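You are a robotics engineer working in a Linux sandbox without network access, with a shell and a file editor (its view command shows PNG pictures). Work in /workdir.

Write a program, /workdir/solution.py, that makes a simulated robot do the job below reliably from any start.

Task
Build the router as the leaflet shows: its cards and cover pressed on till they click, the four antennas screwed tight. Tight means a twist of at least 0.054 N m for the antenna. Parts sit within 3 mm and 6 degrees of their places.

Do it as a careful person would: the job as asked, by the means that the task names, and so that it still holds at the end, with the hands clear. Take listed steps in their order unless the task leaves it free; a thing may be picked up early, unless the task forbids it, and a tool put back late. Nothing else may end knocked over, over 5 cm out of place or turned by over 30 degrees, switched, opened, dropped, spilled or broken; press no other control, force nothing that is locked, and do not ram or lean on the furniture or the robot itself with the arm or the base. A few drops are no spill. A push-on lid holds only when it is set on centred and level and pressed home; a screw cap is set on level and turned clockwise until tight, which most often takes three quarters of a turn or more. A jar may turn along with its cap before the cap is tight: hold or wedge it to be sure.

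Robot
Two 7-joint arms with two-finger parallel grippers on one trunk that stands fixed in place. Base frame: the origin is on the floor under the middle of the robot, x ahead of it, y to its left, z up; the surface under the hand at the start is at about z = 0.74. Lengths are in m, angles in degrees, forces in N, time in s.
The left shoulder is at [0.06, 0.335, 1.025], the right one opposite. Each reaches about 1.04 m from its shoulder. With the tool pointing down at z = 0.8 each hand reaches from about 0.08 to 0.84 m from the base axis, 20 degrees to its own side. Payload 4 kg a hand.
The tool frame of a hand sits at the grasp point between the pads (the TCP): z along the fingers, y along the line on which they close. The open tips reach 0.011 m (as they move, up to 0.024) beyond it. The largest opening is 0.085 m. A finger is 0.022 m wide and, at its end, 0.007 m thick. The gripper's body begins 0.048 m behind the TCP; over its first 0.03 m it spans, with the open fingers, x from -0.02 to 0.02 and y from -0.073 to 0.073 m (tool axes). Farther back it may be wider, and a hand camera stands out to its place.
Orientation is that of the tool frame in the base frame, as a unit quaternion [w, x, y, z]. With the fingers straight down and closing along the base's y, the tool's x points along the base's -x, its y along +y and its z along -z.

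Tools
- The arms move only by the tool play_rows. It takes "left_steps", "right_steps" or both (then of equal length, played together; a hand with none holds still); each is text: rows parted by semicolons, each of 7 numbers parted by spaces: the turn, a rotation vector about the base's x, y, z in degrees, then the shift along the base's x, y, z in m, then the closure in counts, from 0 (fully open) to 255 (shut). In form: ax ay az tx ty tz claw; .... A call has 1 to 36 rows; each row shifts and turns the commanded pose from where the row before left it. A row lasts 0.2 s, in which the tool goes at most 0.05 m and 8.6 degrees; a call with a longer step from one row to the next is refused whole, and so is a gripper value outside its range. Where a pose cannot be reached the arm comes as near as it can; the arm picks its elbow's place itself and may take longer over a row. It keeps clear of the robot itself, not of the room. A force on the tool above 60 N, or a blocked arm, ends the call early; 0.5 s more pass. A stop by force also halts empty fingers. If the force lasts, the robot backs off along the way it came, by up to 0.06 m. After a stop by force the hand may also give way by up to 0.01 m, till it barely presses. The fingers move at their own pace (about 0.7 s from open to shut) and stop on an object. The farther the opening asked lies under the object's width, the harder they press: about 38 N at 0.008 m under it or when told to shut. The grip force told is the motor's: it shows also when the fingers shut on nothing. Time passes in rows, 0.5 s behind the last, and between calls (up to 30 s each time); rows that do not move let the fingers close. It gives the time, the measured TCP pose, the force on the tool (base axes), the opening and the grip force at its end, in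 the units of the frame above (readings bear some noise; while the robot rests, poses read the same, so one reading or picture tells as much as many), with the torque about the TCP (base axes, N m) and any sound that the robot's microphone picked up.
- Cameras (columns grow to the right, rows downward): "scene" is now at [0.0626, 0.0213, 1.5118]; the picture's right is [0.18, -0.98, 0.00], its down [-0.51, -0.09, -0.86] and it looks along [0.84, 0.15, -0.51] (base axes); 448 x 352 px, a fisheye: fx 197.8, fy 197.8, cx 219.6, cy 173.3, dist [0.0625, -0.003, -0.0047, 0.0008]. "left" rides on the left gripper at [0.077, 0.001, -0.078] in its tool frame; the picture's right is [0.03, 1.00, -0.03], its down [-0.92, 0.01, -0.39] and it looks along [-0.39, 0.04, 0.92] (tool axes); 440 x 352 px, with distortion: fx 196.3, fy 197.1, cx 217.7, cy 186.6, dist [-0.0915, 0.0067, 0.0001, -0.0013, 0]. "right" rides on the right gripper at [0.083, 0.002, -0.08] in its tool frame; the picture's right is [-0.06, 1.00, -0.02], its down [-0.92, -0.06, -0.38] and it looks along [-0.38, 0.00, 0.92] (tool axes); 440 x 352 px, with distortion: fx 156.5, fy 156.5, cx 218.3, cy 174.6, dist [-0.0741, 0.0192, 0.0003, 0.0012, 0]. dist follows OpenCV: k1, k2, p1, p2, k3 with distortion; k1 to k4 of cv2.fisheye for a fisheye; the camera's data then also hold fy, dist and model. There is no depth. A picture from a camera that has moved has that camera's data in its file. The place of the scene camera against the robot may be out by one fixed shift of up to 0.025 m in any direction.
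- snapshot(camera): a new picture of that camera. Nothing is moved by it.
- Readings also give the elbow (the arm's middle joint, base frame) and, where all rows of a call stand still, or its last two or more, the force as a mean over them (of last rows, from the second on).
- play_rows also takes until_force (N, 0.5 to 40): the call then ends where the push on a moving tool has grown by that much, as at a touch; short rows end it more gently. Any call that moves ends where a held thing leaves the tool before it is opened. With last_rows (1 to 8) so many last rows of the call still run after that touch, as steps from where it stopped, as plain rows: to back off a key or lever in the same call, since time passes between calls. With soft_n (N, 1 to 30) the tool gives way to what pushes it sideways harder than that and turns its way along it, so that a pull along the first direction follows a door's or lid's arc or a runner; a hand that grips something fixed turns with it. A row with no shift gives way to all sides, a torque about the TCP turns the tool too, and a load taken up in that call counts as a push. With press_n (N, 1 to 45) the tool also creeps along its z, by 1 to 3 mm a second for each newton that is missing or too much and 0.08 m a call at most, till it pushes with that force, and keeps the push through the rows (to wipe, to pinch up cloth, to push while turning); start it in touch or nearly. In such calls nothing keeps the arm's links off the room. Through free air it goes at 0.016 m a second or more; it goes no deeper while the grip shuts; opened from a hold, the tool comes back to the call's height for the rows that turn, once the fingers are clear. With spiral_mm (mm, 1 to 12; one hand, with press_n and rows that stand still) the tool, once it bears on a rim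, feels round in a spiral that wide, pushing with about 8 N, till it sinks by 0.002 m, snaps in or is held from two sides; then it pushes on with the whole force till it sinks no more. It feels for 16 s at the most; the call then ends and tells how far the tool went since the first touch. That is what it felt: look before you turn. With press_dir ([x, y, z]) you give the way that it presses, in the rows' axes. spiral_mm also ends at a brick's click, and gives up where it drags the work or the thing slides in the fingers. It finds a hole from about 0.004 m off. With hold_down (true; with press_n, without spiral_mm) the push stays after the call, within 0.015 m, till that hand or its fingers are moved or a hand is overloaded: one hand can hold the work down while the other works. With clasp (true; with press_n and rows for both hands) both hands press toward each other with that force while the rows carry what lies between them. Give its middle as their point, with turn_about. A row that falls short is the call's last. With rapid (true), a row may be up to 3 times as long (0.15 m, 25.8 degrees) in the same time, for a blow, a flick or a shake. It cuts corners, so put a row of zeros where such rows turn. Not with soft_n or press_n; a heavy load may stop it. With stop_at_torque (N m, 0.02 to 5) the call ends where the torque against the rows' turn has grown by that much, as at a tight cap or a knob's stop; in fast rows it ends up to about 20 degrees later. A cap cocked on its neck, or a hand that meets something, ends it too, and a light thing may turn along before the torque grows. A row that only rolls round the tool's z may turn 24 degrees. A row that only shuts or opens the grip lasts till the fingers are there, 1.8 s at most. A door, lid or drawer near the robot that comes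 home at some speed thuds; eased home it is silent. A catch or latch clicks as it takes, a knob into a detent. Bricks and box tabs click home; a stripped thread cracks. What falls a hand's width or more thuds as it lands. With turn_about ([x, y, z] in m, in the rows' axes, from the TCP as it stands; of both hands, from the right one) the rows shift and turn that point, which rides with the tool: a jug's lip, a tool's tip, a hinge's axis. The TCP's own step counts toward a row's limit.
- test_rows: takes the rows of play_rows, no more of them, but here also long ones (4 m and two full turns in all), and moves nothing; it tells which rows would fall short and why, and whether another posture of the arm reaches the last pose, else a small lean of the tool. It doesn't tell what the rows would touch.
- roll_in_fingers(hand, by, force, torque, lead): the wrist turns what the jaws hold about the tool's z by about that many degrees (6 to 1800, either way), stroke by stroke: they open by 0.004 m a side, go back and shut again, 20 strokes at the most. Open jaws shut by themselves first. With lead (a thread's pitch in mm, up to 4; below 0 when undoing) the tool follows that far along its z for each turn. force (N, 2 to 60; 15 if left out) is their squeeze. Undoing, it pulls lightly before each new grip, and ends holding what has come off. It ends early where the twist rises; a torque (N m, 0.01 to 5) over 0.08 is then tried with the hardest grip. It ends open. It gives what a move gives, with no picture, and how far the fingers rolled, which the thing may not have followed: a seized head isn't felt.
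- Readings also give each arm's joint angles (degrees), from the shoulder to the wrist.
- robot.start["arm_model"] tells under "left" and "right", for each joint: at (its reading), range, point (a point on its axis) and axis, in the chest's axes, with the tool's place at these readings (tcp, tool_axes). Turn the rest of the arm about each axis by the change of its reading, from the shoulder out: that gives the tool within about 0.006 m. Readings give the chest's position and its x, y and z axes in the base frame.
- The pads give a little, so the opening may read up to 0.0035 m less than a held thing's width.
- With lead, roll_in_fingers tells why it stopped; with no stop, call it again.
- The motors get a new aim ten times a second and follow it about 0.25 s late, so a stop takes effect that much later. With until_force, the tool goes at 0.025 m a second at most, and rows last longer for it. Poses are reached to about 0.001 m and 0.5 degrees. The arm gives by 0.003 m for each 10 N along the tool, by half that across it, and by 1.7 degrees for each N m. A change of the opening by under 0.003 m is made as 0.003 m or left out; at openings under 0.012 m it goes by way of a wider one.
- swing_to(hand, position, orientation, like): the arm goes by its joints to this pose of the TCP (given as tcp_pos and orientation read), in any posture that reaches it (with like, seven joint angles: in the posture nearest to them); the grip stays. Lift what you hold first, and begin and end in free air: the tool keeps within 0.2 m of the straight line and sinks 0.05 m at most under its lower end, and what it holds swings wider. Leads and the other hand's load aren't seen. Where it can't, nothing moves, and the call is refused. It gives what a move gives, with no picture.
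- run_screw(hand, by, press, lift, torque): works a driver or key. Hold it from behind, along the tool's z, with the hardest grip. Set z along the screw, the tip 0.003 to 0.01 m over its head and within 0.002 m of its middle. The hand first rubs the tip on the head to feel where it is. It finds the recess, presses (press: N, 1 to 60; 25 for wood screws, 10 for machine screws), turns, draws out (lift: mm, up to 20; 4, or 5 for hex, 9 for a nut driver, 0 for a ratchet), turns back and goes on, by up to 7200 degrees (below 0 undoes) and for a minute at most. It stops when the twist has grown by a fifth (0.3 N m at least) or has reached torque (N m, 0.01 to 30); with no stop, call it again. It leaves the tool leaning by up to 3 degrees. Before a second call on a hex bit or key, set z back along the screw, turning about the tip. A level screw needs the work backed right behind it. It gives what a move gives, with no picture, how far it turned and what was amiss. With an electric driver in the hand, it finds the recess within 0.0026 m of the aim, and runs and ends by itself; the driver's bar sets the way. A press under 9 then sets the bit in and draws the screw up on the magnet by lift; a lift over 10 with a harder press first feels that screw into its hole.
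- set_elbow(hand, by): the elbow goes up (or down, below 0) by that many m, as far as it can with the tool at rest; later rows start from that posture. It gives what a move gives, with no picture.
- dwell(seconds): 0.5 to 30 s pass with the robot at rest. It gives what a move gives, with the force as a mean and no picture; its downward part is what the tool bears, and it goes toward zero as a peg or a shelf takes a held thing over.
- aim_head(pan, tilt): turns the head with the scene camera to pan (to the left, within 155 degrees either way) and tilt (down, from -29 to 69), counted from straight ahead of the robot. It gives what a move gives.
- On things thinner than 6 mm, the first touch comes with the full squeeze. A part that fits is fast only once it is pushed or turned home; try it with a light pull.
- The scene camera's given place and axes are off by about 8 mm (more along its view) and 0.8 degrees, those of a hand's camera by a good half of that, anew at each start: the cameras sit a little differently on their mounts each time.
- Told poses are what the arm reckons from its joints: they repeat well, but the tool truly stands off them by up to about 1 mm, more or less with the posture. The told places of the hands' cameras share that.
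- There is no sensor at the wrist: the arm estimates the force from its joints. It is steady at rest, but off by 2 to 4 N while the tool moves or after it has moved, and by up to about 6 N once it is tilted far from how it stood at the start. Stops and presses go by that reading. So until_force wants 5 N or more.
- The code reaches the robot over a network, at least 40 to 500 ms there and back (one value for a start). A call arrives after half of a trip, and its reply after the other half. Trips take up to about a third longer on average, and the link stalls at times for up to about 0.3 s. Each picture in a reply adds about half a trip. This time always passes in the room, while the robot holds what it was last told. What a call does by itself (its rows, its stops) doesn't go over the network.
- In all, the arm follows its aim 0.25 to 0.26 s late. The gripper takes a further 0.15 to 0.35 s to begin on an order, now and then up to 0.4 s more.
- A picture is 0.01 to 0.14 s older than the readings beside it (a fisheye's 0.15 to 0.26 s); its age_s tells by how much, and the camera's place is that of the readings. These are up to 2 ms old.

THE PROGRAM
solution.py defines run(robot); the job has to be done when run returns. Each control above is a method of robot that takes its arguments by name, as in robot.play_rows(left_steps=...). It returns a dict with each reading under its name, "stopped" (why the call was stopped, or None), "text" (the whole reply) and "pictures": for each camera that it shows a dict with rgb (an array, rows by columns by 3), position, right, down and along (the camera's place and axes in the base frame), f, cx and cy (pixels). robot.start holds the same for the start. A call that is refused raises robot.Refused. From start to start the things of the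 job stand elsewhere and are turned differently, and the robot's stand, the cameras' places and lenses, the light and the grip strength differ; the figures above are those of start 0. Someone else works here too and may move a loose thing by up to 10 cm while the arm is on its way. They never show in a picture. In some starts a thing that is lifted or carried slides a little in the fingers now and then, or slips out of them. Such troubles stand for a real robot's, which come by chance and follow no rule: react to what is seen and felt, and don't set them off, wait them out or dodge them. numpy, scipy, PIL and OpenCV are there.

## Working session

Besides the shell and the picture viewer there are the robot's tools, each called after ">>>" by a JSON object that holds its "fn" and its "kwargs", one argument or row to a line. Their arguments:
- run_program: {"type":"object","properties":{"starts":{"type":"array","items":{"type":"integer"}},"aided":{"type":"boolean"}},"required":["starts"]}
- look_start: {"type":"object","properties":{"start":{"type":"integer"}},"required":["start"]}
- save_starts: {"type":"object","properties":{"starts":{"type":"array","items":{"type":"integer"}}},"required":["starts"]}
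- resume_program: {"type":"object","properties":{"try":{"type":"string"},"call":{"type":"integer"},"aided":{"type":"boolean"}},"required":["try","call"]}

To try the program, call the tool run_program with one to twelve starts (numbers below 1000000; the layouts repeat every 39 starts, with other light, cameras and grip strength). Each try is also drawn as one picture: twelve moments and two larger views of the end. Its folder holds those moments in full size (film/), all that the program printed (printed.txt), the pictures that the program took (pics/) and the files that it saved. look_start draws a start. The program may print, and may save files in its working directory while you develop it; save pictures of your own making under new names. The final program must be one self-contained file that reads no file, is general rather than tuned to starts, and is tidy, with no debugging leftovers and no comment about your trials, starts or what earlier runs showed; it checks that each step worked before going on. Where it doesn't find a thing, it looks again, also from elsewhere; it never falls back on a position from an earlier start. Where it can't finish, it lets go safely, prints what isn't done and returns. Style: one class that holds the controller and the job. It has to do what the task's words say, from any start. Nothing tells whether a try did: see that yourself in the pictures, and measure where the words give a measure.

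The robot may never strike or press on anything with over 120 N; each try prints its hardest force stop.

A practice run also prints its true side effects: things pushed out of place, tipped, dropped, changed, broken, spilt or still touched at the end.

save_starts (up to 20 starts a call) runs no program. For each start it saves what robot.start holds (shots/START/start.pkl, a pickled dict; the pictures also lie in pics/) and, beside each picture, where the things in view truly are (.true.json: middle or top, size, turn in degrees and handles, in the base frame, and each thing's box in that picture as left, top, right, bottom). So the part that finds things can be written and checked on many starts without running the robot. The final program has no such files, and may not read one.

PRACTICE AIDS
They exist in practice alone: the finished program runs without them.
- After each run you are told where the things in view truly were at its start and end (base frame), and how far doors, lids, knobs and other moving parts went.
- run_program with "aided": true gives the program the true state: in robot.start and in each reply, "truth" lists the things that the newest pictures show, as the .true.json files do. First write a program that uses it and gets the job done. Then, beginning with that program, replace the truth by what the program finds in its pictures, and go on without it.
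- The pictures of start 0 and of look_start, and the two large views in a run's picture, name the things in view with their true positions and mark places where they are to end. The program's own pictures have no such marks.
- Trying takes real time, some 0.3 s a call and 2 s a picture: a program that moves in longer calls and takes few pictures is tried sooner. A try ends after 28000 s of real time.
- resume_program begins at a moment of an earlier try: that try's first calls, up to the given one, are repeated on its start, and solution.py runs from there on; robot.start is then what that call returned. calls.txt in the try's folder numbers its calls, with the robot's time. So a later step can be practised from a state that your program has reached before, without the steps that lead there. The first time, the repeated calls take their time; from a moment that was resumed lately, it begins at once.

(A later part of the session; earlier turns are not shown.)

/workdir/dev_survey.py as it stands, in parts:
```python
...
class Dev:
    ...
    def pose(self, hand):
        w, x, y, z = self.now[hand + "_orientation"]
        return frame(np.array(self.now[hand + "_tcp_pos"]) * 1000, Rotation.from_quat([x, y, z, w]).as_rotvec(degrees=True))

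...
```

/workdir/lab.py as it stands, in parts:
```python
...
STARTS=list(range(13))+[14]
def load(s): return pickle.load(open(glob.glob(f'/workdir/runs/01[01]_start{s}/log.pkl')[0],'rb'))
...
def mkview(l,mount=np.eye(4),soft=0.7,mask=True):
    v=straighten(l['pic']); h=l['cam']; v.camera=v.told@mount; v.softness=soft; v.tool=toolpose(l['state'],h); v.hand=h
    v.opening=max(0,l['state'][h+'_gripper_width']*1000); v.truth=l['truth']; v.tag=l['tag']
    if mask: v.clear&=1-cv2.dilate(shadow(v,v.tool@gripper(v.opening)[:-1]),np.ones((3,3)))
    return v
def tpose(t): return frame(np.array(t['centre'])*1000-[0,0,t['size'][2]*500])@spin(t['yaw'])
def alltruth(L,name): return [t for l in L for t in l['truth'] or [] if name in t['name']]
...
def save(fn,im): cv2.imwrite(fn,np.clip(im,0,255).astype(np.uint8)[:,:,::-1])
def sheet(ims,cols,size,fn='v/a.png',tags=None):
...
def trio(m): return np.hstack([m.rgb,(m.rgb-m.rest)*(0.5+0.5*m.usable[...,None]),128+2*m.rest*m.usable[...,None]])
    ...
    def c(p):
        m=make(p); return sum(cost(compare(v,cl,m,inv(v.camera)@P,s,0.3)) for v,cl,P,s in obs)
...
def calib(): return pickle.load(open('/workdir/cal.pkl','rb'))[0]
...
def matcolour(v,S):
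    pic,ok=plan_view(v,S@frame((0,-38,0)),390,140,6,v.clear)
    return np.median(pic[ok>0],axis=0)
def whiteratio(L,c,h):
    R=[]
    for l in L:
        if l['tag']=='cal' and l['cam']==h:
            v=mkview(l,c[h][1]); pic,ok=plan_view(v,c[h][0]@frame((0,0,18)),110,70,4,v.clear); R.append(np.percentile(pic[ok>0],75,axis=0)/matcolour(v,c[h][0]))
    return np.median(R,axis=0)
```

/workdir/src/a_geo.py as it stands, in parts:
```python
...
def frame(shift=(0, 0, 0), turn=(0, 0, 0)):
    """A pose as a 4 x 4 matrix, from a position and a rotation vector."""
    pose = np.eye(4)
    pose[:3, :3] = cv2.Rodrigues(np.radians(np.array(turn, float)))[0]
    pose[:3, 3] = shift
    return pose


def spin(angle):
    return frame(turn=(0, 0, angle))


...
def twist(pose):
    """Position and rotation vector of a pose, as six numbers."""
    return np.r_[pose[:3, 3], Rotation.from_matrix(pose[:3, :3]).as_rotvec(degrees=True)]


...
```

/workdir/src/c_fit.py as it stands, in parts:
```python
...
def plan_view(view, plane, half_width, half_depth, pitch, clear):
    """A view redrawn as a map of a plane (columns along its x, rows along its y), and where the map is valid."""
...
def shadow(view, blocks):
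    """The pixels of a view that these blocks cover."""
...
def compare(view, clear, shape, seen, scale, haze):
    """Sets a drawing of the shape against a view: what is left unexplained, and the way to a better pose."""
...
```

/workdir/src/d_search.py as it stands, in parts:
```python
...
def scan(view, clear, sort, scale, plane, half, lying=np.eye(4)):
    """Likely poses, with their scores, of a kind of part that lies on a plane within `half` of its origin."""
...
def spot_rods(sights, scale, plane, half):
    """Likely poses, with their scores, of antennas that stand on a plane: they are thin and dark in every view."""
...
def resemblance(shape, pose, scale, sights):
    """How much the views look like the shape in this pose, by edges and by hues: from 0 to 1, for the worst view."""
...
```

```bash
cd /workdir && cat > t7.py <<'E'
from lab import *
from multiprocessing import Pool
C=calib()
def job(s):
    L=load(s);c=C[s];S,M,_=c['left'];sc=c['scale'];wr=whiteratio(L,c,'left');Z=np.diag([sc]*3+[1]);t0=time.time()
    V=[mkview(l,M) for l in L if l['tag'] in('cover','ant')]
    for v in V: v.white=np.float32(wr*matcolour(v,S))
    boxes=[S@Z@KINDS['shell'].box];out=f'{s:2d} '
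    k=KINDS['cover'];v=V[0];T=tpose(alltruth(L,'cover')[-1])
    si=[(v,v.clear&(1-shadow(v,boxes))) for v in V]
    cand=scan(*si[0],k,sc,frame(np.r_[v.camera[:2,3],S[2,3]]),260)
    out+=' '.join('%.2f'%a for a,_ in cand[:2]); P=cand[0][1]
    e=lambda P:(lambda t:np.r_[t[:5],(t[5]+90)%180-90].round(1))(twist(inv(T)@min((P,P@spin(180)),key=lambda p:norm(twist(inv(T)@p)))))
    out+=f' {e(P)[[0,1,5]]}'
    r=fit(k.shape,P,sc,si[:2],[8,8,3,5,5,5],[3,2,0.5]); out+=f' {e(r.pose)} {resemblance(k.shape,r.pose,sc,si[:2]):.2f} |'
    A=[tpose(t) for t in V[2].truth if t['name']=='antenna'];k=KINDS['antenna']
    si=[(v,v.clear) for v in V[2:5]][IDX]
    for sco,P in spot_rods(si,sc,S@frame((-290,30,0)),170):
        r=fit(k.shape,P,sc,si,[4,4,.01,.01,.01,.01],[1.5,.5]); d=min(norm(r.pose[:2,3]-a[:2,3]) for a in A)
        out+=' %.0f/%.0f(%.1f)'%(100*sco,100*resemblance(k.shape,r.pose,sc,si),d)
    return out+' %.0fs'%(time.time()-t0)
IDX=slice(int(sys.argv[1]),3)
with Pool(2) as pool: print('\n'.join(pool.map(job,STARTS)))
E
python t7.py 0
```

```text
 0 0.67 0.37 [-0.3  2.1  0. ] [-8.1  1.1  7.9  1.8  4.6  0.5] 0.63 | 98/84(0.2) 97/91(1.4) 97/87(0.9) 95/78(0.7) 74/0(120.3) 68/0(122.0) 68/0(131.5) 64/0(96.5) 2s
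 1 0.62 0.44 [-1.9 -1.7 -0. ] [-2.3 -1.1 13.9  1.3  6.  -0. ] 0.54 | 99/85(0.7) 99/75(1.1) 98/85(0.9) 98/87(0.7) 39/0(10.5) 30/0(145.2) 28/0(22.2) 25/0(130.1) 1s
 2 0.52 0.34 [ 0.9  1.9 -1. ] [-5.3 -4.  10.  -5.   5.5  2.9] 0.43 | 97/84(1.5) 97/85(1.6) 96/84(1.6) 96/86(1.1) 23/0(10.1) 19/86(1.2) 18/0(9.8) 18/0(9.4) 1s
 3 0.72 0.53 [-1.3  0.1 -0. ] [-1.4 -3.2 16.8 -4.5  8.7  3.2] 0.50 | 99/76(1.4) 98/81(1.1) 97/89(1.1) 94/85(0.8) 36/0(14.6) 30/67(2.9) 25/7(24.8) 23/0(18.1) 1s
 4 0.62 0.46 [-2.   1.3 -2. ] [-3.6  0.3 15.6  1.1  6.2  0.6] 0.53 | 97/80(0.8) 97/80(0.7) 95/78(0.4) 95/79(0.4) 48/0(10.5) 45/80(0.7) 42/3(10.5) 27/0(12.7) 1s
 5 0.58 0.42 [-0.6  1.6  1. ] [-6.3 -0.9 13.7 -4.1  3.9  2.3] 0.58 | 98/85(0.8) 98/88(1.1) 98/81(1.0) 97/83(1.4) 40/0(27.0) 25/2(15.8) 22/0(9.1) 20/3(28.8) 1s
 6 0.70 0.47 [-2.6  2.2  2. ] [-6.7  0.6 17.1  2.   2.6  1. ] 0.59 | 99/88(0.9) 98/80(0.6) 97/84(0.7) 96/81(0.5) 48/1(110.1) 46/0(116.7) 41/0(128.1) 40/0(115.4) 1s
 7 0.63 0.36 [-1.1  0.3 -0. ] [-9.3 -0.4 16.2  1.5 -0.3  0.3] 0.48 | 98/89(0.4) 97/85(0.3) 97/87(0.9) 96/85(0.7) 30/0(11.0) 27/0(10.9) 26/0(122.1) 26/0(118.6) 1s
 8 0.68 0.31 [-0.3  1.  -2. ] [-8.9  0.3 12.2  5.3  1.3 -0.2] 0.62 | 99/84(0.8) 99/82(0.6) 98/79(0.8) 97/89(0.5) 41/0(107.3) 39/2(14.6) 36/0(108.4) 32/0(107.2) 1s
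 9 0.69 0.42 [-1.1  0.4 -1. ] [-3.4  0.5 14.6  1.   6.2  0.1] 0.53 | 98/86(0.5) 97/86(0.3) 96/90(0.4) 95/86(0.7) 31/90(0.3) 23/0(18.6) 22/85(0.6) 21/14(33.5) 1s
10 0.63 0.35 [-0.9  3.   2. ] [-9.5  2.3 13.5  4.8 -1.9 -0. ] 0.52 | 97/85(1.0) 95/67(0.8) 94/65(1.1) 89/72(1.4) 74/0(132.0) 66/0(118.8) 64/0(134.7) 56/0(112.1) 2s
11 0.73 0.43 [-1.7 -0.1  1. ] [-4.3 -0.7 14.8  1.6  6.4  0.9] 0.52 | 98/82(1.0) 98/83(0.8) 95/85(0.6) 93/77(0.9) 32/2(13.9) 31/4(10.7) 26/0(10.4) 24/0(10.6) 1s
12 0.56 0.30 [-3.2  2.2  0. ] [-0.7  0.3 -0.  -0.   0.1 -0.3] 0.67 | 98/91(1.4) 98/85(1.2) 97/90(1.0) 97/86(1.2) 38/0(11.8) 33/6(148.4) 32/6(148.1) 29/0(137.1) 2s
14 0.64 0.34 [ 0.6  1.  -1. ] [-8.3  0.7  7.5  1.9  4.9  0.5] 0.63 | 98/88(0.7) 98/73(1.1) 96/83(0.1) 94/0(110.3) 89/71(0.2) 81/0(112.7) 81/0(118.3) 71/0(117.2) 1s
```

```bash
cd /workdir && cat > t8.py <<'E'
from lab import *
C=calib();s=3
L=load(s);c=C[s];S,M,_=c['left'];sc=c['scale']
V=[mkview(l,M) for l in L if l['tag'] in('cover',)]
k=KINDS['cover'];T=tpose(alltruth(L,'cover')[-1]);ims=[]
for hz in(3,0.5):
  for v in V:
    m=compare(v,v.clear,k.shape,inv(v.camera)@T,sc,hz);ims.append(trio(m)); print(hz,np.linalg.solve(m.firmness[:6,:6],m.pull[:6]),np.sqrt(np.diag(m.firmness)),[(k.shape.names[p],t.round().tolist()) for p,t in zip(m.drawn.patches,m.tones)])
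  r=fit(k.shape,T,sc,[(v,v.clear) for v in V],[8,8,3,5,5,5],[hz]);print(twist(inv(T)@r.pose)); ims+=[trio(m) for m in r.matches]
sheet(ims,2,(900,200))
E
python t8.py
```

```text
3 [-2.45 -1.08  7.85 -3.46  1.95  0.19] [1.06 1.79 0.54 0.36 0.67 1.98 1.85] [('ground', [152.0, 155.0, 138.0]), ('grey', [92.0, 84.0, 78.0]), ('black', [116.0, 81.0, 72.0]), ('grey handle', [118.0, 95.0, 88.0])]
3 [-1.17 -0.49  4.   -2.46  1.83  0.4 ] [1.76 2.92 1.22 1.2  1.63 3.28 2.98] [('ground', [122.0, 128.0, 114.0]), ('grey', [83.0, 72.0, 67.0]), ('black', [80.0, 58.0, 52.0]), ('grey handle 3', [26.0, 1.0, 0.0]), ('grey handle', [98.0, 81.0, 76.0])]
[-2.45 -3.59 17.4  -2.55  5.68  1.96]
0.5 [-1.61  0.23  0.5  -0.8  -0.33  0.15] [8.49 6.43 2.33 1.98 2.63 9.09 8.04] [('ground', [119.0, 138.0, 124.0]), ('grey', [112.0, 94.0, 87.0]), ('black', [76.0, 60.0, 54.0]), ('grey handle', [115.0, 96.0, 90.0])]
0.5 [-1.42  0.04  0.39 -0.3  -0.33  0.19] [16.62 10.66  5.28  5.88  5.87 15.19 13.59] [('ground', [96.0, 115.0, 103.0]), ('grey', [93.0, 78.0, 72.0]), ('black', [58.0, 45.0, 40.0]), ('grey handle 3', [0.0, 0.0, 0.0]), ('grey handle', [100.0, 84.0, 79.0])]
[-1.14  0.21 -0.15 -0.35  0.55  0.2 ]
```

View /workdir/v/a.png

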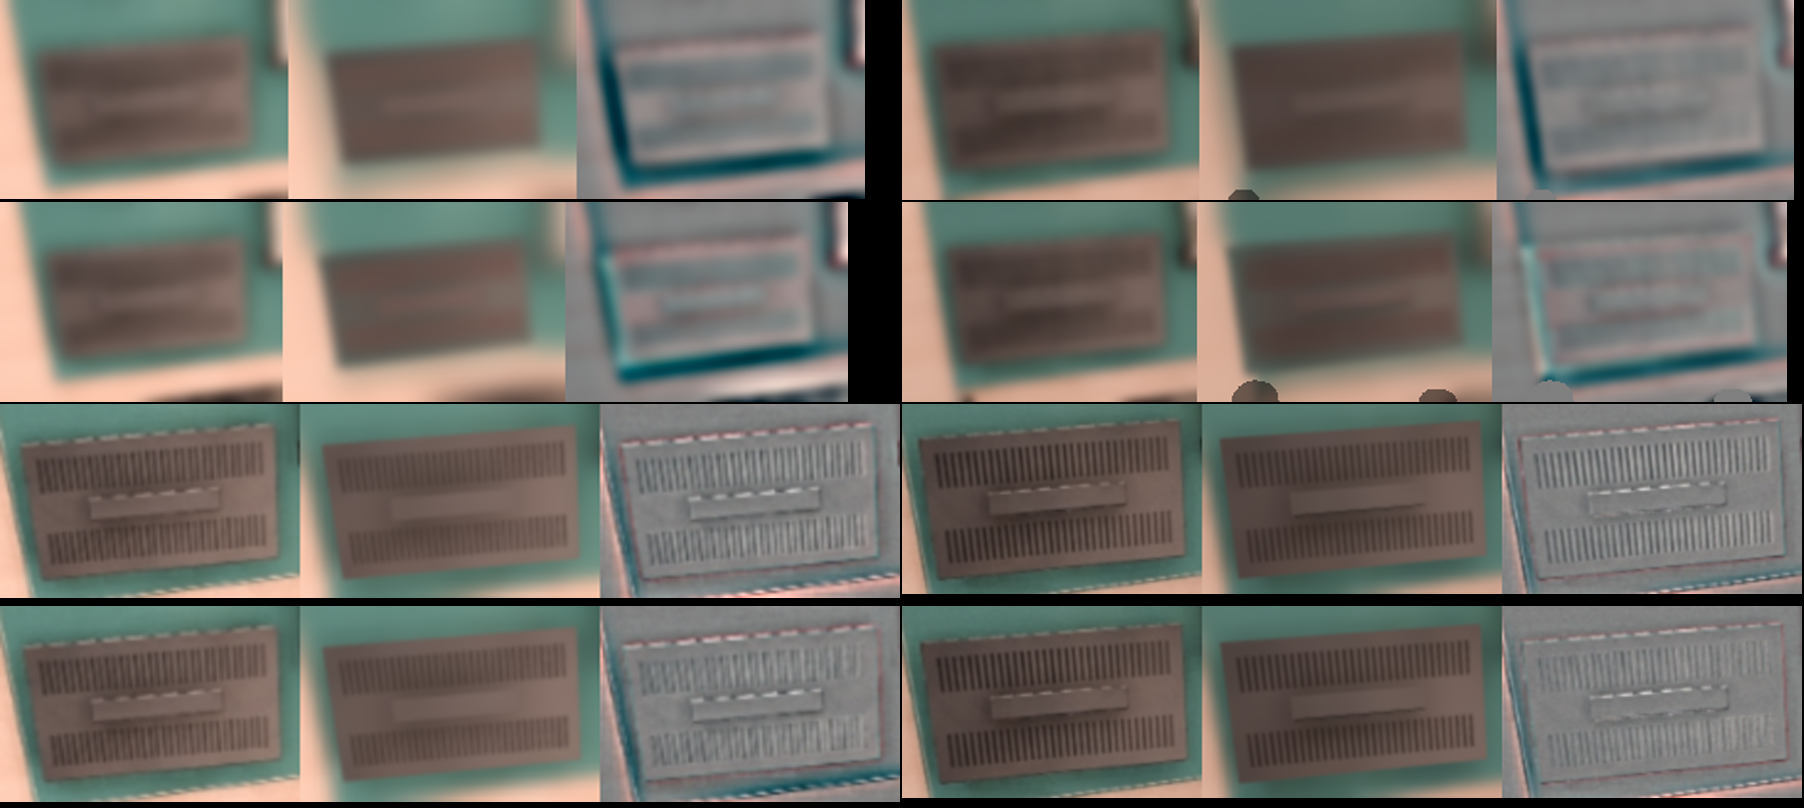

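```bash
cd /workdir && sed -i 's/\[8,8,3,5,5,5\],\[3,2,0.5\]/[8,8,3,5,5,5],[1.1,0.5]/' t7.py && python t7.py 1 | cut -c1-200
```

```text
 0 0.67 0.37 [-0.3  2.1  0. ] [ 0.1  0.9 -0.   0.   0.   0.2] 0.77 | 99/84(0.4) 98/91(1.4) 97/87(0.9) 95/78(0.9) 76/0(119.9) 71/0(130.9) 68/0(116.8) 68/0(130.0) 1s
 1 0.62 0.44 [-1.9 -1.7 -0. ] [-1.8 -0.9 12.2  1.   6.1 -0.2] 0.53 | 99/85(0.6) 99/76(1.1) 99/84(1.0) 98/87(0.9) 58/8(12.4) 52/36(14.1) 47/3(12.1) 46/41(26.5) 1s
 2 0.52 0.34 [ 0.9  1.9 -1. ] [ 0.  -0.8 -0.3 -0.1  0.  -0.2] 0.60 | 97/85(1.5) 97/84(1.4) 97/84(1.6) 97/86(1.1) 38/0(11.1) 34/4(38.6) 33/13(30.7) 33/86(1.0) 1s
 3 0.72 0.53 [-1.3  0.1 -0. ] [-1.2  0.2 -0.1 -0.4  0.5  0.2] 0.64 | 100/76(2.0) 98/81(1.1) 97/89(1.1) 94/84(0.7) 53/76(1.6) 49/0(16.8) 36/85(0.7) 31/4(19.7) 1s
 4 0.62 0.46 [-2.   1.3 -2. ] [-0.3  0.6  0.4  0.   0.3  0.3] 0.63 | 98/80(0.7) 97/80(0.9) 97/78(0.6) 96/79(0.3) 57/2(11.3) 53/5(11.5) 52/17(11.7) 43/30(30.6) 1s
 5 0.58 0.42 [-0.6  1.6  1. ] [-0.1  1.6 -0.3  0.   0.  -0.2] 0.76 | 98/84(0.9) 98/81(1.0) 98/88(1.0) 97/83(1.4) 61/44(27.3) 58/8(34.3) 33/1(11.4) 30/0(29.7) 1s
 6 0.70 0.47 [-2.6  2.2  2. ] [-0.5  0.6 -0.2  0.3  0.2  0.2] 0.79 | 99/88(0.9) 98/80(0.6) 98/84(0.6) 96/81(0.3) 58/16(126.4) 58/0(114.8) 56/0(99.0) 55/0(114.4) 1s
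 7 0.63 0.36 [-1.1  0.3 -0. ] [-0.3 -0.3  0.1  0.1  0.2  0.1] 0.71 | 98/89(0.4) 98/85(0.5) 97/86(1.1) 96/85(0.7) 71/28(13.0) 49/46(8.9) 36/6(23.0) 34/0(121.5) 1s
 8 0.68 0.31 [-0.3  1.  -2. ] [-0.9 -0.7 -1.4  0.2  0.2 -0.1] 0.81 | 99/84(0.7) 99/82(0.5) 98/80(0.4) 97/89(0.5) 89/55(14.2) 82/48(15.2) 53/0(107.6) 48/0(106.0) 1s
 9 0.69 0.42 [-1.1  0.4 -1. ] [-0.3  0.6  0.4 -0.4  0.7 -0.2] 0.63 | 99/86(0.7) 98/86(0.3) 97/90(0.5) 95/85(0.7) 35/14(36.1) 32/90(0.5) 31/85(0.7) 28/0(167.4) 1s
10 0.63 0.35 [-0.9  3.   2. ] [ 0.4  0.9 -0.5  0.1  0.   0.4] 0.76 | 98/86(0.7) 96/66(0.8) 94/65(1.1) 89/71(1.3) 76/2(131.7) 71/27(17.6) 70/0(124.6) 69/45(13.8) 1s
11 0.73 0.43 [-1.7 -0.1  1. ] [-0.6  0.4 -1.1  0.1  0.3  0.1] 0.64 | 98/82(0.9) 98/82(1.1) 97/83(0.5) 93/76(0.7) 60/38(24.5) 57/14(27.0) 56/0(11.5) 55/34(14.4) 1s
12 0.56 0.30 [-3.2  2.2  0. ] [-0.7  0.3 -0.1 -0.   0.1 -0.3] 0.67 | 98/85(1.2) 98/91(1.0) 98/91(1.3) 97/86(1.1) 78/56(16.7) 74/17(20.7) 51/35(39.5) 44/29(34.0) 1s
14 0.64 0.34 [ 0.6  1.  -1. ] [-0.1  0.7 -0.4  0.   0.1  0.1] 0.81 | 98/88(0.7) 98/73(1.2) 96/84(0.1) 94/0(109.9) 89/71(0.2) 81/0(112.6) 81/0(116.7) 77/0(118.6) 1s
```

```bash
cd /workdir && cat > t9.py <<'E'
from lab import *
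C=calib();ims=[]
for s in STARTS[:12]:
    L=load(s);c=C[s];sc=c['scale'];Z=np.diag([sc]*3+[1])
    v=mkview([l for l in L if l['tag']=='sweep'][3],c['right'][1])
    a,_=plan_view(v,c['right'][0]@Z@frame((230,-110,6)),100,100,1,v.clear)
    v=mkview([l for l in L if l['tag']=='ant'][3],c['left'][1])
    b,_=plan_view(v,c['left'][0]@Z@frame((-300,50,12)),150,100,1,v.clear)
    ims.append(np.hstack([b,a])[::-1])
med=np.percentile(ims,30,axis=0)
med=cv2.resize(med,None,fx=3,fy=3,interpolation=cv2.INTER_CUBIC)
for x in range(0,503,50): med[:,min(x*3+1,med.shape[1]-1)]=255
for y in range(0,201,50): med[y*3+1]=255
sheet(ims,3,(502,201),'v/b.png')
im=cv2.imread('v/b.png')[:,:,::-1]
save('v/a.png',np.vstack([im[:,:med.shape[1]],med]))
E
python t9.py
```

```text
(no output)
```

View /workdir/v/a.png

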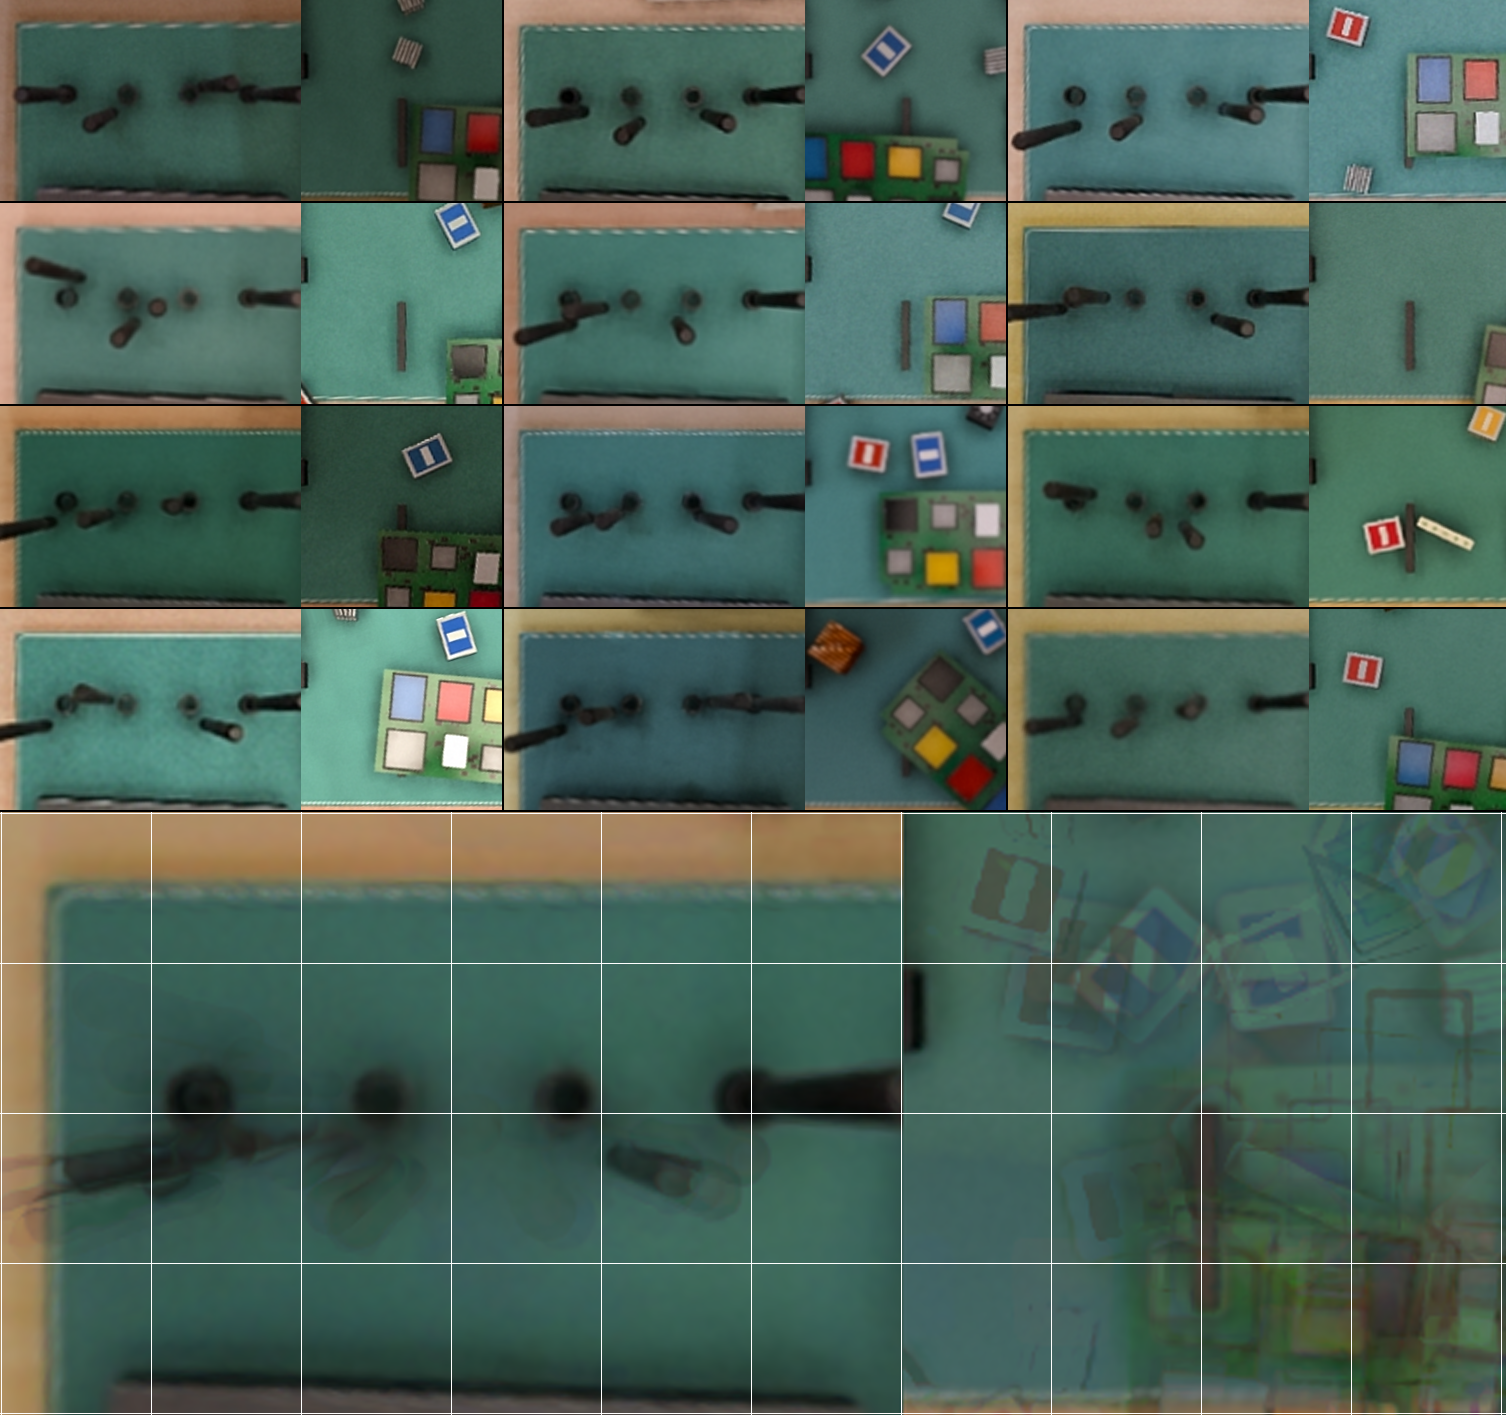

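```bash
cd /workdir && cat > t9.py <<'E'
from lab import *
C=calib();ims=[]
for s in STARTS[:12]:
    L=load(s);c=C[s];sc=c['scale'];Z=np.diag([sc]*3+[1])
    v=mkview([l for l in L if l['tag']=='sweep'][2],c['right'][1])
    a,_=plan_view(v,c['right'][0]@Z@frame((350,-140,7)),150,100,0.75,v.clear)
    a=a[::-1].copy(); a[::4,200]=255;a[133,::4]=255
    ims.append(a)
sheet(ims,4,(401,268),'v/a.png')
E
python t9.py
```

```text
(no output)
```

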